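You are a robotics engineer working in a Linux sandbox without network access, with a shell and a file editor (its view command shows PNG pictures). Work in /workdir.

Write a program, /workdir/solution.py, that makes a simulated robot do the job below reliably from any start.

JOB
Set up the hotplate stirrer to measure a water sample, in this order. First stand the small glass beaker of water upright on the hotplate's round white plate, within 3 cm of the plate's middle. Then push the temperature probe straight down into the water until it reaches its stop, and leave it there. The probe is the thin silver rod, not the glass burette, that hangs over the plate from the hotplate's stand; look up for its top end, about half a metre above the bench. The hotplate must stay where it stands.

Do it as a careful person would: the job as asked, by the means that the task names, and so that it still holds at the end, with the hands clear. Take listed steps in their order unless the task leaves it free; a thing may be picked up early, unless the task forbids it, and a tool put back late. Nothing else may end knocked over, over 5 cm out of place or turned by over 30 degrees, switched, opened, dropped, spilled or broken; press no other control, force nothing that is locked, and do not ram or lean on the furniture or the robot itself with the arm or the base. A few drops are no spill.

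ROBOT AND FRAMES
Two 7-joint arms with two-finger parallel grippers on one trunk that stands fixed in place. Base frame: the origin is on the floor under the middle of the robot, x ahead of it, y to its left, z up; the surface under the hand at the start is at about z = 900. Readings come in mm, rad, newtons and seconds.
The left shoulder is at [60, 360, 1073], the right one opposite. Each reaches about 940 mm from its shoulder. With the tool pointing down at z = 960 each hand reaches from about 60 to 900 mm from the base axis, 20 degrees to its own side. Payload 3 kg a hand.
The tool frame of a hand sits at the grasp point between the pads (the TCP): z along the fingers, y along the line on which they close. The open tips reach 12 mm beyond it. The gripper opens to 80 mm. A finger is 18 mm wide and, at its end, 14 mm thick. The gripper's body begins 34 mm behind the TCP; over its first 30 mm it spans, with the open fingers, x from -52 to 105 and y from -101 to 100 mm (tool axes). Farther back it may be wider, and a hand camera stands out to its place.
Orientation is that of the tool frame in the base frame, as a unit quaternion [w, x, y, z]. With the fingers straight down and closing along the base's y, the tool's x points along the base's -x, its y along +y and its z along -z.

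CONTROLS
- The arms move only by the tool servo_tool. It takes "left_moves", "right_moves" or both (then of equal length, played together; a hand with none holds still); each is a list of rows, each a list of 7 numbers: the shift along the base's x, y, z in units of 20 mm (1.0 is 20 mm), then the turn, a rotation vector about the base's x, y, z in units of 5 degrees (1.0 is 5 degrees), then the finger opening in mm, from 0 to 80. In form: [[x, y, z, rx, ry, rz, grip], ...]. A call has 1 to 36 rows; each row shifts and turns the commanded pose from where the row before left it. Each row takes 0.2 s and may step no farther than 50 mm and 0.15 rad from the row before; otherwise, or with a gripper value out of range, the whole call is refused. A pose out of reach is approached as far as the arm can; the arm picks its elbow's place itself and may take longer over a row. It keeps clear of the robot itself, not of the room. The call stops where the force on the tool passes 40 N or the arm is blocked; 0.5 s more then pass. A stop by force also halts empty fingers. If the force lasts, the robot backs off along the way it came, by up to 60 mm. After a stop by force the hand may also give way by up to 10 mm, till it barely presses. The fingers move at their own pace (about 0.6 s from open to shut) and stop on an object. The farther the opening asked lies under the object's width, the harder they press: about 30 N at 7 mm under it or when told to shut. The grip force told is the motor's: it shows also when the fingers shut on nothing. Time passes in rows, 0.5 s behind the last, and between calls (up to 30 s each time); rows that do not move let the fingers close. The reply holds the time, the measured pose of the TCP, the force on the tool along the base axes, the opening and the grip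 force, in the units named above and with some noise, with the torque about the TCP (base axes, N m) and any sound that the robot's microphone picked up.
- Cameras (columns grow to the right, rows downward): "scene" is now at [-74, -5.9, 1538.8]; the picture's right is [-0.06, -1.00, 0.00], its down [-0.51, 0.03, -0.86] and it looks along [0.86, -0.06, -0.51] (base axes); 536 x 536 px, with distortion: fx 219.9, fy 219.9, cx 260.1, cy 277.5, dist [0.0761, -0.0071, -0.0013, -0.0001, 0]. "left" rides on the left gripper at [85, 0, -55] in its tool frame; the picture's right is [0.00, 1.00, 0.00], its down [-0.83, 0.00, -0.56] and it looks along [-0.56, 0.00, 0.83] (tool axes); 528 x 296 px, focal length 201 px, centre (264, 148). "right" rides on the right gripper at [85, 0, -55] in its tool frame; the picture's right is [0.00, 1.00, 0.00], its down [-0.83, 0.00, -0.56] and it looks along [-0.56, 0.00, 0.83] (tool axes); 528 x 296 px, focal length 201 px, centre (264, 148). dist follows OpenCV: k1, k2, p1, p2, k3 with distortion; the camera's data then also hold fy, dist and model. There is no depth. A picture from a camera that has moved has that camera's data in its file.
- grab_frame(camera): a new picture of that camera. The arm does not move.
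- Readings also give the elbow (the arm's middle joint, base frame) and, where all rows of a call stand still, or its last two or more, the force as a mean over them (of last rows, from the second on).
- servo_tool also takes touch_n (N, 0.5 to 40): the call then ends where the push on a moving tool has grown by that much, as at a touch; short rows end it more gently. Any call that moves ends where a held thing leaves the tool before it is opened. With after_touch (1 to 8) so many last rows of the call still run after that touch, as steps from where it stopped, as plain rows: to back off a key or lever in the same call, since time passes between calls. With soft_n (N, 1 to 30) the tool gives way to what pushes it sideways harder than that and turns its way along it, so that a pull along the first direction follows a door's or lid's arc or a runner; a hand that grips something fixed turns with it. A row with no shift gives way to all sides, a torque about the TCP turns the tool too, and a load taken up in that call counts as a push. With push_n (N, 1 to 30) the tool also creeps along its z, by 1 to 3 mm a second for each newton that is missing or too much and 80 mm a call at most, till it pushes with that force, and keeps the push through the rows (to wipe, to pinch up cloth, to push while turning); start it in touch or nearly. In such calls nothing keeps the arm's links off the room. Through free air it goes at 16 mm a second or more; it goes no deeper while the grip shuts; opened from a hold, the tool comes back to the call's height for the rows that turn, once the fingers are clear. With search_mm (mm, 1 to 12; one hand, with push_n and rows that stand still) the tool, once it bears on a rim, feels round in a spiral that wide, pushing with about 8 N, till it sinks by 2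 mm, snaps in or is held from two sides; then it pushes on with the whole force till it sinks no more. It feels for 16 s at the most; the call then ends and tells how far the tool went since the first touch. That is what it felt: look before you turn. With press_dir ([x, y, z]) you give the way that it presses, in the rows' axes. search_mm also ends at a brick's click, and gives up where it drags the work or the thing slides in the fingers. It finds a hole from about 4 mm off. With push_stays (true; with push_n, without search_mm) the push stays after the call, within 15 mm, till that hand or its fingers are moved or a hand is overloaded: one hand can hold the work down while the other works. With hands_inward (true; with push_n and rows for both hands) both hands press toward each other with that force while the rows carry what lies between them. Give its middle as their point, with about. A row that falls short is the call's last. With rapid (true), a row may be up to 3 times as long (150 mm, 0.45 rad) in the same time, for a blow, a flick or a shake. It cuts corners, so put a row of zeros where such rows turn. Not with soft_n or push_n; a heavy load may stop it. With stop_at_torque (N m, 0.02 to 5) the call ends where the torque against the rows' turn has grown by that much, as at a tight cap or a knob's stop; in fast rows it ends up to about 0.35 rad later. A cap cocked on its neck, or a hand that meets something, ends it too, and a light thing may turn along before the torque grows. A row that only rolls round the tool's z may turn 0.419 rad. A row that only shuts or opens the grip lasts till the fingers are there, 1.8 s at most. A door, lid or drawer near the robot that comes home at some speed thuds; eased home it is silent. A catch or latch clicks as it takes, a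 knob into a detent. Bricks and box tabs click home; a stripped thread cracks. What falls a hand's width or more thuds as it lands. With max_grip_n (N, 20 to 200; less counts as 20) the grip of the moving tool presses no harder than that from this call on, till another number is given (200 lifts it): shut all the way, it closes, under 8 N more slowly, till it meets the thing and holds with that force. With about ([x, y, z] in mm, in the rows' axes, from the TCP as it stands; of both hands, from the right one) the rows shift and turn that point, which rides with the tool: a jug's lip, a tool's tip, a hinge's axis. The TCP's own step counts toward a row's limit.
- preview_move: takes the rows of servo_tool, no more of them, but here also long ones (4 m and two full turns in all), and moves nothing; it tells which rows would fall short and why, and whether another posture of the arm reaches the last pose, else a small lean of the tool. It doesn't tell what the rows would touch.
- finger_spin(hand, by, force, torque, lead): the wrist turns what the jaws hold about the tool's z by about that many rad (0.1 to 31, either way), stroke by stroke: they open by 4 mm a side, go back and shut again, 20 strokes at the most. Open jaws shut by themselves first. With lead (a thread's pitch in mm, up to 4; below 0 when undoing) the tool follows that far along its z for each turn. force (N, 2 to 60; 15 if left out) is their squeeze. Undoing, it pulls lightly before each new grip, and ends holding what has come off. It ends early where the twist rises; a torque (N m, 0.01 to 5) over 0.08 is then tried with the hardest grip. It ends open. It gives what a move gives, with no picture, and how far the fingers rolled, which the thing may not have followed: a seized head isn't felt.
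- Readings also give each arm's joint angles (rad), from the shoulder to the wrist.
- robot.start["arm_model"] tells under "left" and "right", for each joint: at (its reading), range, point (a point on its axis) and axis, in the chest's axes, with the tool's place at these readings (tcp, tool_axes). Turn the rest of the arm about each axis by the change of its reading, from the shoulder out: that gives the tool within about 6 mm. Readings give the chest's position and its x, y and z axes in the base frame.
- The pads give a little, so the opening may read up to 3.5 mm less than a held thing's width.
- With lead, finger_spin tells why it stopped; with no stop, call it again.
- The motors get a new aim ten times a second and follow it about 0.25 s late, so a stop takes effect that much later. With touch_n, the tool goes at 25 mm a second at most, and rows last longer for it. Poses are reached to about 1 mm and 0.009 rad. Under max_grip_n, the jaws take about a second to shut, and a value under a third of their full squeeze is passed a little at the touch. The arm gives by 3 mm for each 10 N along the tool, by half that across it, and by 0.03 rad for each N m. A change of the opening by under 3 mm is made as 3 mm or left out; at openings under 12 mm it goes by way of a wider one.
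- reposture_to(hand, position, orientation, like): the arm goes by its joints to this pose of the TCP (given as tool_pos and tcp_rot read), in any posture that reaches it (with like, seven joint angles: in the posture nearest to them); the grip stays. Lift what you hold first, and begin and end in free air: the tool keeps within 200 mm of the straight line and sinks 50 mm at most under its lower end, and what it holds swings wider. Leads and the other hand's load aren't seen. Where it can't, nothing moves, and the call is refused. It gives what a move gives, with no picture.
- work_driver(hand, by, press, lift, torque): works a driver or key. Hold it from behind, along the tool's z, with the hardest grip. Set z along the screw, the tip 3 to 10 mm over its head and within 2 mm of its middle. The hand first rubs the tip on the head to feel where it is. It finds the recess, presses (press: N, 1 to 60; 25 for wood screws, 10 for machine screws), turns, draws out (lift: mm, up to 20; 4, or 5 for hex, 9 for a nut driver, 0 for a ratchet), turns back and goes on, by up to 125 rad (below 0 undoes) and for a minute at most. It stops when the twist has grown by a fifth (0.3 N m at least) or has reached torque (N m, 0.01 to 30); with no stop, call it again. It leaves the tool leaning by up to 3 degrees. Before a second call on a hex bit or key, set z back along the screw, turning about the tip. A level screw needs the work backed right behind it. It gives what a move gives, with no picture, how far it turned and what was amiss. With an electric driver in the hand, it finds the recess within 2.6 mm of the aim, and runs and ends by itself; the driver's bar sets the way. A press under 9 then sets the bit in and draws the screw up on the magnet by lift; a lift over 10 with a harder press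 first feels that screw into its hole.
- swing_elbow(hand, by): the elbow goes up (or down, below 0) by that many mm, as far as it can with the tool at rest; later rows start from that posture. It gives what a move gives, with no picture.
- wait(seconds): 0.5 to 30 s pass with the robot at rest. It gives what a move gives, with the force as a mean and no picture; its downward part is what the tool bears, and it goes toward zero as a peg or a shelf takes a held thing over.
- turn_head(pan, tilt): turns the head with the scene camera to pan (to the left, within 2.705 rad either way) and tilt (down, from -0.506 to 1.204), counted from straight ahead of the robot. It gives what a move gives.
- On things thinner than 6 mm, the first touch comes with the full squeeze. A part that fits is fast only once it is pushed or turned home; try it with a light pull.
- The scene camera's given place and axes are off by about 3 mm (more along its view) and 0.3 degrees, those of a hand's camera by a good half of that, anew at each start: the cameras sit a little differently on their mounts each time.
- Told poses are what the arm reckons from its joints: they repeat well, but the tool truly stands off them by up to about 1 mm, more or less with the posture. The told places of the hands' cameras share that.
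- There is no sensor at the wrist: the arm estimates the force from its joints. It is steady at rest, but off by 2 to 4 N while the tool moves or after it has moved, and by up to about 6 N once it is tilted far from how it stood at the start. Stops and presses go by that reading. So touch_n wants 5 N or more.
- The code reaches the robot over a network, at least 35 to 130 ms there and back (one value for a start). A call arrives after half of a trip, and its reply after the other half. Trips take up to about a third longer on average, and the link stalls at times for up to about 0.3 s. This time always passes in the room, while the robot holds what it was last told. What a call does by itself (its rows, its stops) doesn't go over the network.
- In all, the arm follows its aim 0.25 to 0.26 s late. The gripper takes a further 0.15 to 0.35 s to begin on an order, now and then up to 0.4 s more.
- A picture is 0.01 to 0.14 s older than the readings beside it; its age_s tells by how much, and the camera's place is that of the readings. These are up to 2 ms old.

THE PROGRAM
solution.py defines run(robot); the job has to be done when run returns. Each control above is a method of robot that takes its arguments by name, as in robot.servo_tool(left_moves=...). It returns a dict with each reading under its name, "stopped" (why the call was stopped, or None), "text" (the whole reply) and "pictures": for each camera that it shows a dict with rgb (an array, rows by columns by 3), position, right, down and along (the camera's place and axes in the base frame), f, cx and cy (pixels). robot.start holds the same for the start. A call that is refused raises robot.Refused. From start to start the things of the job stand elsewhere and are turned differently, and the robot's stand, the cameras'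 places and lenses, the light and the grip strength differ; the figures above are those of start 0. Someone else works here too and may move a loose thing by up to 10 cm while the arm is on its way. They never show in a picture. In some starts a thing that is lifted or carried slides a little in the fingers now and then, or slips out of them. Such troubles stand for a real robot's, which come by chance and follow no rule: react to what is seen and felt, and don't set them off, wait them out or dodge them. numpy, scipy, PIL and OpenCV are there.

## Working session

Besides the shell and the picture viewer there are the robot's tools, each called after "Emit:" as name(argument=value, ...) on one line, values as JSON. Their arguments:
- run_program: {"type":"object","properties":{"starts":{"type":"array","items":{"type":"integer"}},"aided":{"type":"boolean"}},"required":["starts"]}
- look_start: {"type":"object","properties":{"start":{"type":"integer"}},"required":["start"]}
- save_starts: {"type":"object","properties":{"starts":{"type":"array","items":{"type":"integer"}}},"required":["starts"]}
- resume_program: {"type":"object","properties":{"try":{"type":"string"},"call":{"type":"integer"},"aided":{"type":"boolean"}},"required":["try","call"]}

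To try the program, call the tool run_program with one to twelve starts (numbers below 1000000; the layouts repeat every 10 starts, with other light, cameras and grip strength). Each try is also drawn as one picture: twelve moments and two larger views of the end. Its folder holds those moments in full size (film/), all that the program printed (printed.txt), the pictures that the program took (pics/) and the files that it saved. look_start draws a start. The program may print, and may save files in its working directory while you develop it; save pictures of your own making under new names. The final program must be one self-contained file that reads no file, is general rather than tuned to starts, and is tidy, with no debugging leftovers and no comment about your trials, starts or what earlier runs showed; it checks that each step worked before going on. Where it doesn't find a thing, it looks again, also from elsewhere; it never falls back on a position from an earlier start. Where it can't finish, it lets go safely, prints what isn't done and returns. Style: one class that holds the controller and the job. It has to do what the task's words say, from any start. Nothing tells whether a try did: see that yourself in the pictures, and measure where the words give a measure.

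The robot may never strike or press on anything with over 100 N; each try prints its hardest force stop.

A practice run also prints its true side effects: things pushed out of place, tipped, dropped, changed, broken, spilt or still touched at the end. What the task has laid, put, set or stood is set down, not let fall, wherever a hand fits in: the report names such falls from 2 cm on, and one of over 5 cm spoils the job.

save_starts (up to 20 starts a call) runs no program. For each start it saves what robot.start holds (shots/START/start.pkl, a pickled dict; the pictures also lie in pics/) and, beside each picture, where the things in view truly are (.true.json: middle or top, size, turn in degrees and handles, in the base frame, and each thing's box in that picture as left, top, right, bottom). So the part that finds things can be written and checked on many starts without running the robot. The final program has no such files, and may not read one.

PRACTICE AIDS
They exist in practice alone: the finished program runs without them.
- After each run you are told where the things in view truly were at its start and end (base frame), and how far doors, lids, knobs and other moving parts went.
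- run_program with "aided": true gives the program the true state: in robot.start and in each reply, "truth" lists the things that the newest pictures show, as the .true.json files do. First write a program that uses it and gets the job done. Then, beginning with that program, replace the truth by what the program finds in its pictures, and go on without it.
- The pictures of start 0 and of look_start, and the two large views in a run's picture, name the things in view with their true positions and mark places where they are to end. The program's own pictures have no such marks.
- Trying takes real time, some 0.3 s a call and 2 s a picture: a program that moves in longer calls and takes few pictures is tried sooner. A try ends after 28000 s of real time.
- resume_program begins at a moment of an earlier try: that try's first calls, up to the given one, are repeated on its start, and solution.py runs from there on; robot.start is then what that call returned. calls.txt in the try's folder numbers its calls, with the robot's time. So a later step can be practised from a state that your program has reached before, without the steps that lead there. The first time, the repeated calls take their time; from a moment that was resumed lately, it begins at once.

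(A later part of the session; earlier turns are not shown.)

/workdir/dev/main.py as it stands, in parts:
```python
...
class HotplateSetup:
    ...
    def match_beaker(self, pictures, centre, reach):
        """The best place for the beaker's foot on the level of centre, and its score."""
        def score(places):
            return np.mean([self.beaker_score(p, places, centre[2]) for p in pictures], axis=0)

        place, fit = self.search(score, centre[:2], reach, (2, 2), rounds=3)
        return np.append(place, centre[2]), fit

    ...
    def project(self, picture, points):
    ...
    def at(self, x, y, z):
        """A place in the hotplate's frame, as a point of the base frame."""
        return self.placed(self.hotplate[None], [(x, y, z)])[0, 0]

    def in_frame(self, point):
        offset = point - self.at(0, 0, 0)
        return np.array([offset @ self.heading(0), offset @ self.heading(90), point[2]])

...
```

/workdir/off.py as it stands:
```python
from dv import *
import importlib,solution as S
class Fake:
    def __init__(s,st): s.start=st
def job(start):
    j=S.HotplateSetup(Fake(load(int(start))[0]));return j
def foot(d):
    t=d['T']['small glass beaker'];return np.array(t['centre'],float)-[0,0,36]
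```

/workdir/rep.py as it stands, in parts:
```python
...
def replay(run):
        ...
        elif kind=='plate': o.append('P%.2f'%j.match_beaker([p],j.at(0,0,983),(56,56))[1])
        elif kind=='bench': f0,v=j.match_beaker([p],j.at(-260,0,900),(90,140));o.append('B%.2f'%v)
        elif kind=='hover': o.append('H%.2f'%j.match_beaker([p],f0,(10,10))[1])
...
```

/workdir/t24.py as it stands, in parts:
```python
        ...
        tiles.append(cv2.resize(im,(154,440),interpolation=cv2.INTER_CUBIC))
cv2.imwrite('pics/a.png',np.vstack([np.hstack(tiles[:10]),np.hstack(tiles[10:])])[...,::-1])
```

Emit:
run_program(starts=[10,11,12,13,14,15,16,17,18,19])

```text
start 10: the program crashed; ended at 27 s after 20 calls; force stops 0; side effects: none; picture: runs/018_start10/film.png
truly, at the start (base frame, mm): small glass beaker middle [365.0, -55.0, 936.0], turned 82.0 degrees; round hot plate top [613.0, -79.0, 983.0], turned -90.0 degrees; temperature probe middle [630.0, -68.0, 1350.0], slid to 0.0 (shut 0.0, open 108.0); plastic stopper middle [545.0, 433.0, 1109.0], turned -90.0 degrees; burette middle [604.0, -77.0, 1278.0], turned -90.0 degrees; stoppered tube middle [545.0, 433.0, 1007.0], turned -90.0 degrees; burette valve middle [612.0, -96.0, 1150.0], turned to 0.0 degrees (shut 0.0, open 180.0); glass stopper middle [804.0, 303.0, 1097.0], turned -98.0 degrees; nozzle cap middle [519.0, 533.0, 1035.0], turned -40.0 degrees; heating mantle middle [605.0, -412.0, 974.0], turned -90.0 degrees; mantle knob middle [522.0, -453.0, 964.0], turned to 0.0 degrees (shut 0.0, open 270.0); round flask middle [413.0, -281.0, 1017.0], turned 123.0 degrees; glass stopper middle [816.0, 181.0, 1108.0], turned 110.0 degrees; volumetric flask middle [592.0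, 359.0, 965.0], turned -8.0 degrees; volumetric flask middle [543.0, 358.0, 966.0], turned -42.0 degrees; volumetric flask middle [592.0, 275.0, 972.0], turned -21.0 degrees
truly, at the end (base frame, mm): small glass beaker middle [293.0, -123.0, 936.0], turned 82.0 degrees; round hot plate top [613.0, -79.0, 983.0], turned -90.0 degrees; temperature probe middle [630.0, -68.0, 1350.0], slid to 0.0 (shut 0.0, open 108.0); stir knob middle [483.0, -97.0, 951.0], turned to 0.0 degrees (shut 0.0, open 270.0); round flask middle [413.0, -281.0, 1017.0], turned 123.0 degrees; small separating funnel middle [334.0, 73.0, 923.0], turned -93.0 degrees; cork ring top [413.0, -281.0, 919.0], turned -90.0 degrees; plastic stopper middle [545.0, 433.0, 1109.0], turned -90.0 degrees; pear funnel stopcock middle [277.0, 83.0, 910.0], turned to 90.0 degrees (shut 0.0, open 90.0); heat knob middle [483.0, -31.0, 951.0], turned to 0.0 degrees (shut 0.0, open 270.0); top stirrer drawer unit drawer middle [432.0, -200.0, 779.0], slid to 0.0 (shut 0.0, open 475.0); stoppered tube middle [545.0, 433.0, 1007.0], turned -90.0 degrees; hotplate stirrer middle [589.0, -71.0, 1180.0], turned -90.0 degrees; glass stopper middle [804.0, 303.0, 1097.0], turned -98.0 degrees; nozzle cap middle [519.0, 533.0, 1035.0], turned -40.0 degrees; glass stopper middle [816.0, 181.0, 1108.0], turned 110.0 degrees
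truly, parts that move: temperature probe slides from 0 (shut) to 108 (open) mm: 0 at the start, 0 to 0 on the way, 0 at the end; burette valve turns from 0 (shut) to 180 (open) degrees: 0 at the start, 0 to 0 on the way, 0 at the end; mantle knob turns from 0 (shut) to 270 (open) degrees: 0 at the start, 0 to 0 on the way, 0 at the end; stir knob turns from 0 (shut) to 270 (open) degrees: 0 at the start, 0 to 0 on the way, 0 at the end; heat knob turns from 0 (shut) to 270 (open) degrees: 0 at the start, 0 to 0 on the way, 0 at the end; hotplate power switch turns from 0 (shut) to 24 (open) degrees: 0 at the start, 0 to 0 on the way, 0 at the end; pear funnel stopcock turns from 0 (shut) to 90 (open) degrees: 90 at the start, 90 to 90 on the way, 90 at the end; top stirrer drawer unit drawer slides from 0 (shut) to 475 (open) mm: 0 at the start, 0 to 0 on the way, 0 at the end
The plate's middle is at x 612, y -78.
Traceback (most recent call last):
  File "solution.py", line 640, in run
    j.set_down(new,y2)
    ~~~~~~~~~~^^^^^^^^
  File "solution.py", line 152, in set_down
    self.let_go()
    ~~~~~~~~~~~^^
  File "solution.py", line 156, in let_go
    self.move(self.position - 70 * self.rotation[:, 2], step=15)
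    ~~~~~~~~~^^^^^^^^^^^^^^^^^^^^^^^^^^^^^^^^^^^^^^^^^^^^^^^^^^^
  File "solution.py", line 599, in move
    raise RuntimeError(self.reading["stopped"] or "a pose is out of reach")
RuntimeError: a pose is out of reach

start 11: the program ran to its end; ended at 129 s after 85 calls; force stops 0; side effects: none; picture: runs/018_start11/film.png
truly, at the start (base frame, mm): small glass beaker middle [560.0, -22.0, 936.0], turned -129.0 degrees; round hot plate top [813.0, 21.0, 983.0], turned -90.0 degrees; temperature probe middle [830.0, 32.0, 1350.0], slid to 0.0 (shut 0.0, open 108.0); plastic stopper middle [745.0, 533.0, 1109.0], turned -90.0 degrees; round flask middle [613.0, -181.0, 1017.0], turned 123.0 degrees; volumetric flask middle [618.0, 376.0, 967.0], turned -3.0 degrees; volumetric flask middle [609.0, 424.0, 969.0], turned -50.0 degrees; mantle knob middle [722.0, -353.0, 964.0], turned to 0.0 degrees (shut 0.0, open 270.0); volumetric flask middle [674.0, 372.0, 969.0], turned -29.0 degrees; stoppered tube middle [745.0, 533.0, 1007.0], turned -90.0 degrees; volumetric flask middle [684.0, 451.0, 967.0], turned -16.0 degrees; volumetric flask middle [727.0, 369.0, 970.0], turned 5.0 degrees; burette middle [804.0, 23.0, 1278.0], turned -90.0 degrees; volumetric flask middle [743.0, 458.0, 966.0], turned -42.0 degrees; heating mantle middle [805.0, -312.0, 974.0], turned -90.0 degrees; nozzle cap middle [719.0, 633.0, 1035.0], turned -40.0 degrees
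truly, at the end (base frame, mm): small glass beaker middle [826.0, 29.0, 1019.0], turned -132.0 degrees; round hot plate top [813.0, 22.0, 983.0], turned -90.0 degrees; temperature probe middle [830.0, 32.0, 1242.0], slid to 108.0 (shut 0.0, open 108.0); burette middle [804.0, 23.0, 1278.0], turned -90.0 degrees; plastic stopper middle [745.0, 533.0, 1109.0], turned -90.0 degrees; burette valve middle [812.0, 4.0, 1150.0], turned to 0.0 degrees (shut 0.0, open 180.0); round flask middle [617.0, -184.0, 1017.0], turned 121.0 degrees; volumetric flask middle [618.0, 376.0, 967.0], turned -3.0 degrees; volumetric flask middle [609.0, 424.0, 969.0], turned -50.0 degrees; stir knob middle [683.0, 3.0, 951.0], turned to 0.0 degrees (shut 0.0, open 270.0); volumetric flask middle [674.0, 372.0, 969.0], turned -29.0 degrees; stoppered tube middle [745.0, 533.0, 1007.0], turned -90.0 degrees; heat knob middle [683.0, 69.0, 951.0], turned to 0.0 degrees (shut 0.0, open 270.0); volumetric flask middle [684.0, 451.0, 967.0], turned -16.0 degrees; volumetric flask middle [727.0, 369.0, 970.0], turned 5.0 degrees; hotplate power switch middle [748.0, -64.0, 930.0], turned to 0.0 degrees (shut 0.0, open 24.0)
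truly, parts that move: temperature probe slides from 0 (shut) to 108 (open) mm: 0 at the start, 0 to 108 on the way, 108 at the end; mantle knob turns from 0 (shut) to 270 (open) degrees: 0 at the start, 0 to 0 on the way, 0 at the end; burette valve turns from 0 (shut) to 180 (open) degrees: 0 at the start, 0 to 0 on the way, 0 at the end; stir knob turns from 0 (shut) to 270 (open) degrees: 0 at the start, 0 to 0 on the way, 0 at the end; heat knob turns from 0 (shut) to 270 (open) degrees: 0 at the start, 0 to 0 on the way, 0 at the end; hotplate power switch turns from 0 (shut) to 24 (open) degrees: 0 at the start, 0 to 0 on the way, 0 at the end; pear funnel stopcock turns from 0 (shut) to 90 (open) degrees: 90 at the start, 90 to 90 on the way, 90 at the end; top stirrer drawer unit drawer slides from 0 (shut) to 475 (open) mm: 0 at the start, 0 to 0 on the way, 0 at the end
The plate's middle is at x 815, y 21.
--- moved to (-275, -130) with yaw 0 t 31.9
The beaker is no longer where it was.
found (array([-268., -131.]), 0)
The beaker stands 17 mm from the plate's middle and 3 mm from the probe's line.
The finger went 110 mm down from the probe's top.
The beaker stands 17 mm from the plate's middle and 3 mm from the probe's line.
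Done: the beaker stands on the plate and the probe is down at its stop.

start 12: the program ran to its end; ended at 116 s after 83 calls; force stops 0; side effects: none; picture: runs/018_start12/film.png
truly, at the start (base frame, mm): small glass beaker middle [364.0, 65.0, 936.0], turned -74.0 degrees; round hot plate top [613.0, 21.0, 983.0], turned -90.0 degrees; temperature probe middle [630.0, 32.0, 1350.0], slid to 0.0 (shut 0.0, open 108.0); plastic stopper middle [545.0, 533.0, 1109.0], turned -90.0 degrees; glass stopper middle [804.0, 403.0, 1097.0], turned -98.0 degrees; glass stopper middle [816.0, 281.0, 1108.0], turned 110.0 degrees; burette middle [604.0, 23.0, 1278.0], turned -90.0 degrees; stoppered tube middle [545.0, 533.0, 1007.0], turned -90.0 degrees; mantle knob middle [522.0, -353.0, 964.0], turned to 0.0 degrees (shut 0.0, open 270.0); heating mantle middle [605.0, -312.0, 974.0], turned -90.0 degrees; volumetric flask middle [592.0, 375.0, 972.0], turned -21.0 degrees; volumetric flask middle [527.0, 369.0, 970.0], turned 5.0 degrees; volumetric flask middle [661.0, 372.0, 971.0], turned -47.0 degrees; volumetric flask middle [474.0, 372.0, 969.0], turned -29.0 degrees; volumetric flask middle [592.0, 459.0, 965.0], turned -8.0 degrees; volumetric flask middle [543.0, 458.0, 966.0], turned -42.0 degrees
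truly, at the end (base frame, mm): small glass beaker middle [626.0, 29.0, 1019.0], turned -74.0 degrees; round hot plate top [613.0, 22.0, 983.0], turned -90.0 degrees; temperature probe middle [630.0, 32.0, 1242.0], slid to 108.0 (shut 0.0, open 108.0); plastic stopper middle [545.0, 533.0, 1109.0], turned -90.0 degrees; burette middle [604.0, 23.0, 1278.0], turned -90.0 degrees; glass stopper middle [804.0, 403.0, 1097.0], turned -98.0 degrees; burette valve middle [612.0, 4.0, 1150.0], turned to 0.0 degrees (shut 0.0, open 180.0); round flask middle [413.0, -181.0, 1017.0], turned 123.0 degrees; glass stopper middle [816.0, 281.0, 1108.0], turned 110.0 degrees; stoppered tube middle [545.0, 533.0, 1007.0], turned -90.0 degrees; volumetric flask middle [592.0, 375.0, 972.0], turned -21.0 degrees; volumetric flask middle [527.0, 369.0, 970.0], turned 5.0 degrees; stir knob middle [483.0, 3.0, 951.0], turned to 0.0 degrees (shut 0.0, open 270.0); volumetric flask middle [661.0, 372.0, 971.0], turned -47.0 degrees; volumetric flask middle [474.0, 372.0, 969.0], turned -29.0 degrees; volumetric flask middle [592.0, 459.0, 965.0], turned -8.0 degrees
truly, parts that move: temperature probe slides from 0 (shut) to 108 (open) mm: 0 at the start, 0 to 108 on the way, 108 at the end; mantle knob turns from 0 (shut) to 270 (open) degrees: 0 at the start, 0 to 0 on the way, 0 at the end; burette valve turns from 0 (shut) to 180 (open) degrees: 0 at the start, 0 to 0 on the way, 0 at the end; stir knob turns from 0 (shut) to 270 (open) degrees: 0 at the start, 0 to 0 on the way, 0 at the end; heat knob turns from 0 (shut) to 270 (open) degrees: 0 at the start, 0 to 0 on the way, 0 at the end; hotplate power switch turns from 0 (shut) to 24 (open) degrees: 0 at the start, 0 to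 0 on the way, 0 at the end; pear funnel stopcock turns from 0 (shut) to 90 (open) degrees: 90 at the start, 90 to 90 on the way, 90 at the end; top stirrer drawer unit drawer slides from 0 (shut) to 475 (open) mm: 0 at the start, 0 to 0 on the way, 0 at the end
The plate's middle is at x 614, y 21.
--- moved to (-345, 60) with yaw 0 t 31.3
The beaker is no longer where it was.
found (array([-346.,   60.]), 0)
The beaker stands 15 mm from the plate's middle and 5 mm from the probe's line.
The finger went 110 mm down from the probe's top.
The beaker stands 16 mm from the plate's middle and 4 mm from the probe's line.
Done: the beaker stands on the plate and the probe is down at its stop.

start 13: the program ran to its end; ended at 133 s after 106 calls; force stops 0; side effects: none; picture: runs/018_start13/film.png
truly, at the start (base frame, mm): small glass beaker middle [395.0, 58.0, 936.0], turned -103.0 degrees; round hot plate top [663.0, 21.0, 983.0], turned -90.0 degrees; temperature probe middle [680.0, 32.0, 1350.0], slid to 0.0 (shut 0.0, open 108.0); plastic stopper middle [595.0, 533.0, 1109.0], turned -90.0 degrees; mantle knob middle [572.0, -353.0, 964.0], turned to 0.0 degrees (shut 0.0, open 270.0); burette middle [654.0, 23.0, 1278.0], turned -90.0 degrees; stoppered tube middle [595.0, 533.0, 1007.0], turned -90.0 degrees; glass stopper middle [854.0, 403.0, 1097.0], turned -98.0 degrees; heating mantle middle [655.0, -312.0, 974.0], turned -90.0 degrees; volumetric flask middle [577.0, 369.0, 970.0], turned 5.0 degrees; glass stopper middle [866.0, 281.0, 1108.0], turned 110.0 degrees; volumetric flask middle [524.0, 372.0, 969.0], turned -29.0 degrees; volumetric flask middle [642.0, 375.0, 972.0], turned -21.0 degrees; volumetric flask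 middle [534.0, 451.0, 967.0], turned -16.0 degrees; round flask middle [463.0, -181.0, 1017.0], turned 123.0 degrees; volumetric flask middle [593.0, 458.0, 966.0], turned -42.0 degrees
truly, at the end (base frame, mm): small glass beaker middle [674.0, 27.0, 1019.0], turned -106.0 degrees; round hot plate top [663.0, 22.0, 983.0], turned -90.0 degrees; temperature probe middle [680.0, 32.0, 1242.0], slid to 108.0 (shut 0.0, open 108.0); plastic stopper middle [595.0, 533.0, 1109.0], turned -90.0 degrees; burette middle [654.0, 23.0, 1278.0], turned -90.0 degrees; round flask middle [463.0, -181.0, 1017.0], turned 123.0 degrees; burette valve middle [662.0, 4.0, 1150.0], turned to 0.0 degrees (shut 0.0, open 180.0); stoppered tube middle [595.0, 533.0, 1007.0], turned -90.0 degrees; glass stopper middle [854.0, 403.0, 1097.0], turned -98.0 degrees; volumetric flask middle [577.0, 369.0, 970.0], turned 5.0 degrees; glass stopper middle [866.0, 281.0, 1108.0], turned 110.0 degrees; volumetric flask middle [524.0, 372.0, 969.0], turned -29.0 degrees; volumetric flask middle [642.0, 375.0, 972.0], turned -21.0 degrees; stir knob middle [533.0, 3.0, 951.0], turned to 0.0 degrees (shut 0.0, open 270.0); volumetric flask middle [534.0, 451.0, 967.0], turned -16.0 degrees; volumetric flask middle [593.0, 458.0, 966.0], turned -42.0 degrees
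truly, parts that move: temperature probe slides from 0 (shut) to 108 (open) mm: 0 at the start, 0 to 108 on the way, 108 at the end; mantle knob turns from 0 (shut) to 270 (open) degrees: 0 at the start, 0 to 0 on the way, 0 at the end; burette valve turns from 0 (shut) to 180 (open) degrees: 0 at the start, 0 to 0 on the way, 0 at the end; stir knob turns from 0 (shut) to 270 (open) degrees: 0 at the start, 0 to 0 on the way, 0 at the end; heat knob turns from 0 (shut) to 270 (open) degrees: 0 at the start, 0 to 0 on the way, 0 at the end; hotplate power switch turns from 0 (shut) to 24 (open) degrees: 0 at the start, 0 to 0 on the way, 0 at the end; pear funnel stopcock turns from 0 (shut) to 90 (open) degrees: 90 at the start, 90 to 90 on the way, 90 at the end; top stirrer drawer unit drawer slides from 0 (shut) to 475 (open) mm: 0 at the start, 0 to 0 on the way, 0 at the end
The plate's middle is at x 662, y 19.
--- moved to (-255, 90) with yaw 0 t 29.9
The beaker is no longer where it was.
found (array([-256.,   89.]), 0)
found None
The beaker stands 13 mm from the plate's middle and 7 mm from the probe's line.
The finger went 112 mm down from the probe's top.
The beaker stands 15 mm from the plate's middle and 5 mm from the probe's line.
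Done: the beaker stands on the plate and the probe is down at its stop.

start 14: the program ran to its end; ended at 115 s after 83 calls; force stops 0; side effects: none; picture: runs/018_start14/film.png
truly, at the start (base frame, mm): small glass beaker middle [425.0, 98.0, 936.0], turned 62.0 degrees; round hot plate top [663.0, 71.0, 983.0], turned -90.0 degrees; temperature probe middle [680.0, 82.0, 1350.0], slid to 0.0 (shut 0.0, open 108.0); burette middle [654.0, 73.0, 1278.0], turned -90.0 degrees; plastic stopper middle [595.0, 583.0, 1109.0], turned -90.0 degrees; mantle knob middle [572.0, -303.0, 964.0], turned to 0.0 degrees (shut 0.0, open 270.0); glass stopper middle [866.0, 331.0, 1108.0], turned 110.0 degrees; burette valve middle [662.0, 54.0, 1150.0], turned to 0.0 degrees (shut 0.0, open 180.0); glass stopper middle [854.0, 453.0, 1097.0], turned -98.0 degrees; volumetric flask middle [577.0, 419.0, 970.0], turned 5.0 degrees; heating mantle middle [655.0, -262.0, 974.0], turned -90.0 degrees; volumetric flask middle [524.0, 422.0, 969.0], turned -29.0 degrees; volumetric flask middle [642.0, 425.0, 972.0], turned -21.0 degrees; stoppered tube middle [595.0, 583.0, 1007.0], turned -90.0 degrees; volumetric flask middle [468.0, 426.0, 967.0], turned -3.0 degrees; small glass beaker middle [605.0, -460.0, 936.0], turned -94.0 degrees
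truly, at the end (base frame, mm): small glass beaker middle [674.0, 80.0, 1019.0], turned 66.0 degrees; round hot plate top [663.0, 72.0, 983.0], turned -90.0 degrees; temperature probe middle [680.0, 82.0, 1242.0], slid to 108.0 (shut 0.0, open 108.0); burette middle [654.0, 73.0, 1278.0], turned -90.0 degrees; plastic stopper middle [595.0, 583.0, 1109.0], turned -90.0 degrees; round flask middle [463.0, -131.0, 1017.0], turned 123.0 degrees; burette valve middle [662.0, 54.0, 1150.0], turned to 0.0 degrees (shut 0.0, open 180.0); glass stopper middle [866.0, 331.0, 1108.0], turned 110.0 degrees; glass stopper middle [854.0, 453.0, 1097.0], turned -98.0 degrees; volumetric flask middle [577.0, 419.0, 970.0], turned 5.0 degrees; stir knob middle [533.0, 53.0, 951.0], turned to 0.0 degrees (shut 0.0, open 270.0); volumetric flask middle [524.0, 422.0, 969.0], turned -29.0 degrees; volumetric flask middle [642.0, 425.0, 972.0], turned -21.0 degrees; stoppered tube middle [595.0, 583.0, 1007.0], turned -90.0 degrees; volumetric flask middle [468.0, 426.0, 967.0], turned -3.0 degrees; heat knob middle [533.0, 119.0, 951.0], turned to 0.0 degrees (shut 0.0, open 270.0)
truly, parts that move: temperature probe slides from 0 (shut) to 108 (open) mm: 0 at the start, 0 to 108 on the way, 108 at the end; mantle knob turns from 0 (shut) to 270 (open) degrees: 0 at the start, 0 to 0 on the way, 0 at the end; burette valve turns from 0 (shut) to 180 (open) degrees: 0 at the start, 0 to 0 on the way, 0 at the end; stir knob turns from 0 (shut) to 270 (open) degrees: 0 at the start, 0 to 0 on the way, 0 at the end; heat knob turns from 0 (shut) to 270 (open) degrees: 0 at the start, 0 to 0 on the way, 0 at the end; hotplate power switch turns from 0 (shut) to 24 (open) degrees: 0 at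 the start, 0 to 0 on the way, 0 at the end; pear funnel stopcock turns from 0 (shut) to 90 (open) degrees: 90 at the start, 90 to 90 on the way, 90 at the end; top stirrer drawer unit drawer slides from 0 (shut) to 475 (open) mm: 0 at the start, 0 to 0 on the way, 0 at the end
The plate's middle is at x 663, y 71.
--- moved to (-208, -60) with yaw -25 t 29.6
The beaker is no longer where it was.
found (array([-207.,  -61.]), -35)
The beaker stands 15 mm from the plate's middle and 5 mm from the probe's line.
The finger went 109 mm down from the probe's top.
The beaker stands 15 mm from the plate's middle and 5 mm from the probe's line.
Done: the beaker stands on the plate and the probe is down at its stop.

start 15: the program ran to its end; ended at 121 s after 83 calls; force stops 0; side effects: none; picture: runs/018_start15/film.png
truly, at the start (base frame, mm): small glass beaker middle [381.0, 3.0, 936.0], turned -5.0 degrees; round hot plate top [613.0, 21.0, 983.0], turned -90.0 degrees; temperature probe middle [630.0, 32.0, 1350.0], slid to 0.0 (shut 0.0, open 108.0); plastic stopper middle [545.0, 533.0, 1109.0], turned -90.0 degrees; glass stopper middle [804.0, 403.0, 1097.0], turned -98.0 degrees; glass stopper middle [816.0, 281.0, 1108.0], turned 110.0 degrees; burette middle [604.0, 23.0, 1278.0], turned -90.0 degrees; stoppered tube middle [545.0, 533.0, 1007.0], turned -90.0 degrees; mantle knob middle [522.0, -353.0, 964.0], turned to 0.0 degrees (shut 0.0, open 270.0); heating mantle middle [605.0, -312.0, 974.0], turned -90.0 degrees; volumetric flask middle [592.0, 375.0, 972.0], turned -21.0 degrees; volumetric flask middle [527.0, 369.0, 970.0], turned 5.0 degrees; volumetric flask middle [661.0, 372.0, 971.0], turned -47.0 degrees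; volumetric flask middle [474.0, 372.0, 969.0], turned -29.0 degrees; volumetric flask middle [592.0, 459.0, 965.0], turned -8.0 degrees; volumetric flask middle [543.0, 458.0, 966.0], turned -42.0 degrees
truly, at the end (base frame, mm): small glass beaker middle [625.0, 30.0, 1019.0], turned 4.0 degrees; round hot plate top [613.0, 21.0, 983.0], turned -90.0 degrees; temperature probe middle [630.0, 32.0, 1242.0], slid to 108.0 (shut 0.0, open 108.0); plastic stopper middle [545.0, 533.0, 1109.0], turned -90.0 degrees; burette middle [604.0, 23.0, 1278.0], turned -90.0 degrees; glass stopper middle [804.0, 403.0, 1097.0], turned -98.0 degrees; burette valve middle [612.0, 4.0, 1150.0], turned to 0.0 degrees (shut 0.0, open 180.0); round flask middle [413.0, -181.0, 1017.0], turned 123.0 degrees; glass stopper middle [816.0, 281.0, 1108.0], turned 110.0 degrees; stoppered tube middle [545.0, 533.0, 1007.0], turned -90.0 degrees; volumetric flask middle [592.0, 375.0, 972.0], turned -21.0 degrees; volumetric flask middle [527.0, 369.0, 970.0], turned 5.0 degrees; stir knob middle [483.0, 3.0, 951.0], turned to 0.0 degrees (shut 0.0, open 270.0); volumetric flask middle [661.0, 372.0, 971.0], turned -47.0 degrees; volumetric flask middle [474.0, 372.0, 969.0], turned -29.0 degrees; volumetric flask middle [592.0, 459.0, 965.0], turned -8.0 degrees
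truly, parts that move: temperature probe slides from 0 (shut) to 108 (open) mm: 0 at the start, 0 to 108 on the way, 108 at the end; mantle knob turns from 0 (shut) to 270 (open) degrees: 0 at the start, 0 to 0 on the way, 0 at the end; burette valve turns from 0 (shut) to 180 (open) degrees: 0 at the start, 0 to 0 on the way, 0 at the end; stir knob turns from 0 (shut) to 270 (open) degrees: 0 at the start, 0 to 0 on the way, 0 at the end; heat knob turns from 0 (shut) to 270 (open) degrees: 0 at the start, 0 to 0 on the way, 0 at the end; hotplate power switch turns from 0 (shut) to 24 (open) degrees: 0 at the start, 0 to 0 on the way, 0 at the end; pear funnel stopcock turns from 0 (shut) to 90 (open) degrees: 90 at the start, 90 to 90 on the way, 90 at the end; top stirrer drawer unit drawer slides from 0 (shut) to 475 (open) mm: 0 at the start, 0 to 0 on the way, 0 at the end
The plate's middle is at x 613, y 22.
--- moved to (-210, -98) with yaw -35 t 31.3
The beaker is no longer where it was.
found (array([-208.,  -97.]), -40)
The beaker stands 14 mm from the plate's middle and 5 mm from the probe's line.
The finger went 110 mm down from the probe's top.
The beaker stands 14 mm from the plate's middle and 6 mm from the probe's line.
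Done: the beaker stands on the plate and the probe is down at its stop.

start 16: the program ran to its end; ended at 109 s after 91 calls; force stops 0; side effects: none; picture: runs/018_start16/film.png
truly, at the start (base frame, mm): small glass beaker middle [452.0, 84.0, 936.0], turned -8.0 degrees; round hot plate top [713.0, 21.0, 983.0], turned -90.0 degrees; temperature probe middle [730.0, 32.0, 1350.0], slid to 0.0 (shut 0.0, open 108.0); plastic stopper middle [645.0, 533.0, 1109.0], turned -90.0 degrees; mantle knob middle [622.0, -353.0, 964.0], turned to 0.0 degrees (shut 0.0, open 270.0); stoppered tube middle [645.0, 533.0, 1007.0], turned -90.0 degrees; burette middle [704.0, 23.0, 1278.0], turned -90.0 degrees; volumetric flask middle [574.0, 372.0, 969.0], turned -29.0 degrees; volumetric flask middle [627.0, 369.0, 970.0], turned 5.0 degrees; round flask middle [513.0, -181.0, 1017.0], turned 123.0 degrees; volumetric flask middle [518.0, 376.0, 967.0], turned -3.0 degrees; heating mantle middle [705.0, -312.0, 974.0], turned -90.0 degrees; volumetric flask middle [509.0, 424.0, 969.0], turned -50.0 degrees; volumetric flask middle [584.0, 451.0, 967.0], turned -16.0 degrees; volumetric flask middle [692.0, 375.0, 972.0], turned -21.0 degrees; volumetric flask middle [643.0, 458.0, 966.0], turned -42.0 degrees
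truly, at the end (base frame, mm): small glass beaker middle [510.0, 81.0, 936.0], turned -10.0 degrees; round hot plate top [713.0, 21.0, 983.0], turned -90.0 degrees; temperature probe middle [730.0, 32.0, 1350.0], slid to 0.0 (shut 0.0, open 108.0); plastic stopper middle [645.0, 533.0, 1109.0], turned -90.0 degrees; burette middle [704.0, 23.0, 1278.0], turned -90.0 degrees; burette valve middle [712.0, 4.0, 1150.0], turned to 0.0 degrees (shut 0.0, open 180.0); stoppered tube middle [645.0, 533.0, 1007.0], turned -90.0 degrees; volumetric flask middle [574.0, 372.0, 969.0], turned -29.0 degrees; heat knob middle [583.0, 69.0, 951.0], turned to 0.0 degrees (shut 0.0, open 270.0); volumetric flask middle [627.0, 369.0, 970.0], turned 5.0 degrees; small separating funnel middle [434.0, 173.0, 923.0], turned -93.0 degrees; volumetric flask middle [518.0, 376.0, 967.0], turned -3.0 degrees; stir knob middle [583.0, 3.0, 951.0], turned to 0.0 degrees (shut 0.0, open 270.0); volumetric flask middle [509.0, 424.0, 969.0], turned -50.0 degrees; volumetric flask middle [584.0, 451.0, 967.0], turned -16.0 degrees; volumetric flask middle [692.0, 375.0, 972.0], turned -21.0 degrees
truly, parts that move: temperature probe slides from 0 (shut) to 108 (open) mm: 0 at the start, 0 to 0 on the way, 0 at the end; mantle knob turns from 0 (shut) to 270 (open) degrees: 0 at the start, 0 to 0 on the way, 0 at the end; burette valve turns from 0 (shut) to 180 (open) degrees: 0 at the start, 0 to 0 on the way, 0 at the end; stir knob turns from 0 (shut) to 270 (open) degrees: 0 at the start, 0 to 0 on the way, 0 at the end; heat knob turns from 0 (shut) to 270 (open) degrees: 0 at the start, 0 to 0 on the way, 0 at the end; hotplate power switch turns from 0 (shut) to 24 (open) degrees: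 0 at the start, 0 to 0 on the way, 0 at the end; pear funnel stopcock turns from 0 (shut) to 90 (open) degrees: 90 at the start, 90 to 90 on the way, 90 at the end; top stirrer drawer unit drawer slides from 0 (shut) to 475 (open) mm: 0 at the start, 0 to 0 on the way, 0 at the end
The plate's middle is at x 714, y 21.
--- moved to (-208, 60) with yaw 0 t 31.7
The beaker is no longer where it was.
found (array([-204.,   61.]), 0)
The beaker is no longer where it was.
found (array([-204.,   61.]), 0)
The beaker is no longer where it was.
found (array([-204.,   61.]), 0)
The beaker is no longer where it was.
found (array([-204.,   61.]), 0)
The beaker is no longer where it was.
found (array([-204.,   60.]), 0)
The beaker slipped out of the fingers.
Not done: stand the beaker on the plate; push the probe down into the water (the beaker could not be brought to the plate).

start 17: the program ran to its end; ended at 120 s after 84 calls; force stops 0; side effects: none; picture: runs/018_start17/film.png
truly, at the start (base frame, mm): small glass beaker middle [490.0, -111.0, 936.0], turned -96.0 degrees; round hot plate top [713.0, -179.0, 983.0], turned -90.0 degrees; temperature probe middle [730.0, -168.0, 1350.0], slid to 0.0 (shut 0.0, open 108.0); plastic stopper middle [645.0, 333.0, 1109.0], turned -90.0 degrees; nozzle cap middle [619.0, 433.0, 1035.0], turned -40.0 degrees; stoppered tube middle [645.0, 333.0, 1007.0], turned -90.0 degrees; dispensing bottle middle [619.0, 433.0, 960.0], turned -40.0 degrees; volumetric flask middle [584.0, 251.0, 967.0], turned -16.0 degrees; volumetric flask middle [643.0, 258.0, 966.0], turned -42.0 degrees; volumetric flask middle [509.0, 224.0, 969.0], turned -50.0 degrees; volumetric flask middle [692.0, 259.0,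 965.0], turned -8.0 degrees; long test tube rack middle [712.0, 321.0, 940.0], turned 0.0 degrees; volumetric flask middle [574.0, 172.0, 969.0], turned -29.0 degrees; volumetric flask middle [518.0, 176.0, 967.0], turned -3.0 degrees; volumetric flask middle [627.0, 169.0, 970.0], turned 5.0 degrees; glass stopper middle [664.0, 714.0, 1099.0], turned 110.0 degrees
truly, at the end (base frame, mm): small glass beaker middle [725.0, -172.0, 1019.0], turned -99.0 degrees; round hot plate top [713.0, -178.0, 983.0], turned -90.0 degrees; temperature probe middle [730.0, -168.0, 1242.0], slid to 108.0 (shut 0.0, open 108.0); plastic stopper middle [645.0, 333.0, 1109.0], turned -90.0 degrees; burette middle [704.0, -177.0, 1278.0], turned -90.0 degrees; nozzle cap middle [619.0, 433.0, 1035.0], turned -40.0 degrees; stoppered tube middle [645.0, 333.0, 1007.0], turned -90.0 degrees; round flask middle [513.0, -381.0, 1017.0], turned 123.0 degrees; burette valve middle [712.0, -196.0, 1150.0], turned to 0.0 degrees (shut 0.0, open 180.0); dispensing bottle middle [619.0, 433.0, 960.0], turned -40.0 degrees; stir knob middle [583.0, -197.0, 951.0], turned to 0.0 degrees (shut 0.0, open 270.0); volumetric flask middle [584.0, 251.0, 967.0], turned -16.0 degrees; volumetric flask middle [643.0, 258.0, 966.0], turned -42.0 degrees; heat knob middle [583.0, -131.0, 951.0], turned to 0.0 degrees (shut 0.0, open 270.0); volumetric flask middle [509.0, 224.0, 969.0], turned -50.0 degrees; volumetric flask middle [692.0, 259.0, 965.0], turned -8.0 degrees
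truly, parts that move: temperature probe slides from 0 (shut) to 108 (open) mm: 0 at the start, 0 to 108 on the way, 108 at the end; burette valve turns from 0 (shut) to 180 (open) degrees: 0 at the start, 0 to 0 on the way, 0 at the end; stir knob turns from 0 (shut) to 270 (open) degrees: 0 at the start, 0 to 0 on the way, 0 at the end; heat knob turns from 0 (shut) to 270 (open) degrees: 0 at the start, 0 to 0 on the way, 0 at the end; pear funnel stopcock turns from 0 (shut) to 90 (open) degrees: 90 at the start, 90 to 90 on the way, 90 at the end; top stirrer drawer unit drawer slides from 0 (shut) to 475 (open) mm: 0 at the start, 0 to 0 on the way, 0 at the end; hotplate power switch turns from 0 (shut) to 24 (open) degrees: 0 at the start, 0 to 0 on the way, 0 at the end; mantle knob turns from 0 (shut) to 270 (open) degrees: 0 at the start, 0 to 0 on the way, 0 at the end
The plate's middle is at x 712, y -181.
--- moved to (-300, 95) with yaw 0 t 30.4
The beaker is no longer where it was.
found (array([-298.,   94.]), 0)
The beaker stands 15 mm from the plate's middle and 5 mm from the probe's line.
The finger went 110 mm down from the probe's top.
The beaker stands 16 mm from the plate's middle and 4 mm from the probe's line.
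Done: the beaker stands on the plate and the probe is down at its stop.

start 18: the program ran to its end; ended at 120 s after 84 calls; force stops 0; side effects: none; picture: runs/018_start18/film.png
truly, at the start (base frame, mm): small glass beaker middle [423.0, 27.0, 936.0], turned -4.0 degrees; round hot plate top [663.0, 71.0, 983.0], turned -90.0 degrees; temperature probe middle [680.0, 82.0, 1350.0], slid to 0.0 (shut 0.0, open 108.0); burette middle [654.0, 73.0, 1278.0], turned -90.0 degrees; plastic stopper middle [595.0, 583.0, 1109.0], turned -90.0 degrees; mantle knob middle [572.0, -303.0, 964.0], turned to 0.0 degrees (shut 0.0, open 270.0); glass stopper middle [866.0, 331.0, 1108.0], turned 110.0 degrees; burette valve middle [662.0, 54.0, 1150.0], turned to 0.0 degrees (shut 0.0, open 180.0); glass stopper middle [854.0, 453.0, 1097.0], turned -98.0 degrees; volumetric flask middle [577.0, 419.0, 970.0], turned 5.0 degrees; heating mantle middle [655.0, -262.0, 974.0], turned -90.0 degrees; volumetric flask middle [524.0, 422.0, 969.0], turned -29.0 degrees; volumetric flask middle [642.0, 425.0, 972.0], turned -21.0 degrees; stoppered tube middle [595.0, 583.0, 1007.0], turned -90.0 degrees; volumetric flask middle [468.0, 426.0, 967.0], turned -3.0 degrees; small glass beaker middle [605.0, -460.0, 936.0], turned -94.0 degrees
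truly, at the end (base frame, mm): small glass beaker middle [675.0, 81.0, 1019.0], turned 4.0 degrees; round hot plate top [663.0, 72.0, 983.0], turned -90.0 degrees; temperature probe middle [680.0, 82.0, 1242.0], slid to 108.0 (shut 0.0, open 108.0); burette middle [654.0, 73.0, 1278.0], turned -90.0 degrees; plastic stopper middle [595.0, 583.0, 1109.0], turned -90.0 degrees; round flask middle [463.0, -131.0, 1017.0], turned 123.0 degrees; burette valve middle [662.0, 54.0, 1150.0], turned to 0.0 degrees (shut 0.0, open 180.0); glass stopper middle [866.0, 331.0, 1108.0], turned 110.0 degrees; glass stopper middle [854.0, 453.0, 1097.0], turned -98.0 degrees; volumetric flask middle [577.0, 419.0, 970.0], turned 5.0 degrees; volumetric flask middle [524.0, 422.0, 969.0], turned -29.0 degrees; stir knob middle [533.0, 53.0, 951.0], turned to 0.0 degrees (shut 0.0, open 270.0); volumetric flask middle [642.0, 425.0, 972.0], turned -21.0 degrees; stoppered tube middle [595.0, 583.0, 1007.0], turned -90.0 degrees; volumetric flask middle [468.0, 426.0, 967.0], turned -3.0 degrees; heat knob middle [533.0, 119.0, 951.0], turned to 0.0 degrees (shut 0.0, open 270.0)
truly, parts that move: temperature probe slides from 0 (shut) to 108 (open) mm: 0 at the start, 0 to 108 on the way, 108 at the end; mantle knob turns from 0 (shut) to 270 (open) degrees: 0 at the start, 0 to 0 on the way, 0 at the end; burette valve turns from 0 (shut) to 180 (open) degrees: 0 at the start, 0 to 0 on the way, 0 at the end; stir knob turns from 0 (shut) to 270 (open) degrees: 0 at the start, 0 to 0 on the way, 0 at the end; heat knob turns from 0 (shut) to 270 (open) degrees: 0 at the start, 0 to 0 on the way, 0 at the end; hotplate power switch turns from 0 (shut) to 24 (open) degrees: 0 at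 the start, 0 to 0 on the way, 0 at the end; pear funnel stopcock turns from 0 (shut) to 90 (open) degrees: 90 at the start, 90 to 90 on the way, 90 at the end; top stirrer drawer unit drawer slides from 0 (shut) to 475 (open) mm: 0 at the start, 0 to 0 on the way, 0 at the end
The plate's middle is at x 663, y 72.
--- moved to (-310, -110) with yaw 0 t 30.8
The beaker is no longer where it was.
found (array([-312., -109.]), 0)
The beaker stands 16 mm from the plate's middle and 4 mm from the probe's line.
The finger went 111 mm down from the probe's top.
The beaker stands 16 mm from the plate's middle and 4 mm from the probe's line.
Done: the beaker stands on the plate and the probe is down at its stop.

start 19: the program ran to its end; ended at 133 s after 99 calls; force stops 0; side effects: none; picture: runs/018_start19/film.png
truly, at the start (base frame, mm): small glass beaker middle [401.0, 83.0, 936.0], turned -156.0 degrees; round hot plate top [663.0, 71.0, 983.0], turned -90.0 degrees; temperature probe middle [680.0, 82.0, 1350.0], slid to 0.0 (shut 0.0, open 108.0); burette middle [654.0, 73.0, 1278.0], turned -90.0 degrees; plastic stopper middle [595.0, 583.0, 1109.0], turned -90.0 degrees; mantle knob middle [572.0, -303.0, 964.0], turned to 0.0 degrees (shut 0.0, open 270.0); glass stopper middle [866.0, 331.0, 1108.0], turned 110.0 degrees; burette valve middle [662.0, 54.0, 1150.0], turned to 0.0 degrees (shut 0.0, open 180.0); glass stopper middle [854.0, 453.0, 1097.0], turned -98.0 degrees; volumetric flask middle [577.0, 419.0, 970.0], turned 5.0 degrees; heating mantle middle [655.0, -262.0, 974.0], turned -90.0 degrees; volumetric flask middle [524.0, 422.0, 969.0], turned -29.0 degrees; volumetric flask middle [642.0, 425.0, 972.0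], turned -21.0 degrees; stoppered tube middle [595.0, 583.0, 1007.0], turned -90.0 degrees; volumetric flask middle [468.0, 426.0, 967.0], turned -3.0 degrees; small glass beaker middle [605.0, -460.0, 936.0], turned -94.0 degrees
truly, at the end (base frame, mm): small glass beaker middle [674.0, 80.0, 1019.0], turned -160.0 degrees; round hot plate top [663.0, 71.0, 983.0], turned -90.0 degrees; temperature probe middle [680.0, 82.0, 1242.0], slid to 108.0 (shut 0.0, open 108.0); burette middle [654.0, 73.0, 1278.0], turned -90.0 degrees; plastic stopper middle [595.0, 583.0, 1109.0], turned -90.0 degrees; round flask middle [463.0, -131.0, 1017.0], turned 123.0 degrees; burette valve middle [662.0, 54.0, 1150.0], turned to 0.0 degrees (shut 0.0, open 180.0); glass stopper middle [866.0, 331.0, 1108.0], turned 110.0 degrees; glass stopper middle [854.0, 453.0, 1097.0], turned -98.0 degrees; volumetric flask middle [577.0, 419.0, 970.0], turned 5.0 degrees; stir knob middle [533.0, 53.0, 951.0], turned to 0.0 degrees (shut 0.0, open 270.0); volumetric flask middle [524.0, 422.0, 969.0], turned -29.0 degrees; volumetric flask middle [642.0, 425.0, 972.0], turned -21.0 degrees; stoppered tube middle [595.0, 583.0, 1007.0], turned -90.0 degrees; volumetric flask middle [468.0, 426.0, 967.0], turned -3.0 degrees; heat knob middle [533.0, 119.0, 951.0], turned to 0.0 degrees (shut 0.0, open 270.0)
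truly, parts that move: temperature probe slides from 0 (shut) to 108 (open) mm: 0 at the start, 0 to 108 on the way, 108 at the end; mantle knob turns from 0 (shut) to 270 (open) degrees: 0 at the start, 0 to 0 on the way, 0 at the end; burette valve turns from 0 (shut) to 180 (open) degrees: 0 at the start, 0 to 0 on the way, 0 at the end; stir knob turns from 0 (shut) to 270 (open) degrees: 0 at the start, 0 to 0 on the way, 0 at the end; heat knob turns from 0 (shut) to 270 (open) degrees: 0 at the start, 0 to 0 on the way, 0 at the end; hotplate power switch turns from 0 (shut) to 24 (open) degrees: 0 at the start, 0 to 0 on the way, 0 at the end; pear funnel stopcock turns from 0 (shut) to 90 (open) degrees: 90 at the start, 90 to 90 on the way, 90 at the end; top stirrer drawer unit drawer slides from 0 (shut) to 475 (open) mm: 0 at the start, 0 to 0 on the way, 0 at the end
The plate's middle is at x 664, y 71.
--- moved to (-250, 26) with yaw 0 t 28.1
The beaker is no longer where it was.
found (array([-250.,   26.]), 0)
The beaker slipped out of the fingers.
found (array([-252.,   26.]), 0)
The beaker stands 14 mm from the plate's middle and 6 mm from the probe's line.
The finger went 112 mm down from the probe's top.
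The beaker stands 14 mm from the plate's middle and 6 mm from the probe's line.
Done: the beaker stands on the plate and the probe is down at its stop.
```

```bash
cd /workdir && cp dev/main.py solution.py && sed -i 's/^        if kind==.probe.:/        if kind=="probe": continue\n        if 0:/' rep.py && sed -i 's/(90,140)/(130,180)/' rep.py && python3 rep.py runs/018* && cat > t26.py <<'E'
import sys
from rep import *
import cv2
tiles=[]
for run,kinds,mx in (('runs/018_start13',('plate',),12),('runs/018_start16',('hover',),6)):
    j,L=replay(run);n=0
    for k,f,p in L:
        if k not in kinds or n>=mx:continue
        n+=1
        if k=='plate':
            ft,v=j.match_beaker([p],j.at(0,0,983),(56,56))
            c=j.project(p,j.at(0,0,1020)[None])[0].astype(int)
            im=np.ascontiguousarray(p['rgb'][max(c[1]-55,0):c[1]+55,c[0]-55:c[0]+55][::-1,::-1])
        else:
            ft,v=j.match_beaker([p],j.at(-203,60,900),(10,10))
            im=np.ascontiguousarray(p['rgb'][20:240,154:374][::-1,::-1])
        im=cv2.resize(im,(260,260),interpolation=cv2.INTER_CUBIC)
        cv2.putText(im,'%.2f %s'%(v,j.in_frame(ft)[:2].round()),(2,14),0,0.5,(255,0,0),1)
        tiles.append(im)
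    while len(tiles)%6:tiles.append(np.zeros((260,260,3),np.uint8))
cv2.imwrite('pics/a.png',np.vstack([np.hstack(tiles[i:i+6]) for i in range(0,len(tiles),6)])[...,::-1])
E
python3 t26.py
```

```text
/018_start10 B0.64 B0.61 B0.78 H0.55
/018_start11 B0.62 B0.58 B0.70 H0.61 B0.76 H0.53 B0.75 B0.73 H0.61 P0.73 P0.68 P0.56 P0.64 P0.51 P0.63
/018_start12 B0.63 B0.66 B0.67 H0.50 B0.74 H0.29 B0.75 B0.71 H0.66 P0.66 P0.68 P0.42 P0.47 P0.38 P0.47
/018_start13 B0.56 B0.60 B0.65 H0.61 B0.74 H0.48 B0.74 B0.63 H0.57 P0.57 P0.59 P0.38 P0.29 P0.25 P0.39 B0.18 B0.20 B0.21 B0.18 B0.22 P0.40 P0.24 P0.31 P0.38 P0.41 P0.35
/018_start14 B0.62 B0.63 B0.64 H0.60 B0.66 H0.34 B0.66 B0.56 H0.50 P0.61 P0.60 P0.51 P0.58 P0.45 P0.62
/018_start15 B0.60 B0.62 B0.61 H0.61 B0.65 H0.33 B0.65 B0.63 H0.49 P0.61 P0.69 P0.52 P0.54 P0.48 P0.60
/018_start16 B0.69 B0.71 B0.68 H0.49 B0.67 H0.14 B0.67 B0.66 H0.31 B0.67 B0.66 H0.30 B0.68 B0.65 H0.29 B0.67 B0.66 H0.28 B0.67 B0.66 H0.33
/018_start17 B0.64 B0.67 B0.65 H0.56 B0.58 H0.49 B0.59 B0.72 H0.55 P0.52 P0.46 P0.39 P0.49 P0.41 P0.51
/018_start18 B0.67 B0.69 B0.68 H0.58 B0.80 H0.54 B0.81 B0.76 H0.57 P0.75 P0.67 P0.69 P0.73 P0.63 P0.70
/018_start19 B0.64 B0.60 B0.73 H0.61 B0.62 H0.54 B0.62 B0.72 H0.60 B0.63 B0.71 H0.59 P0.68 P0.63 P0.57 P0.69 P0.55 P0.65
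```

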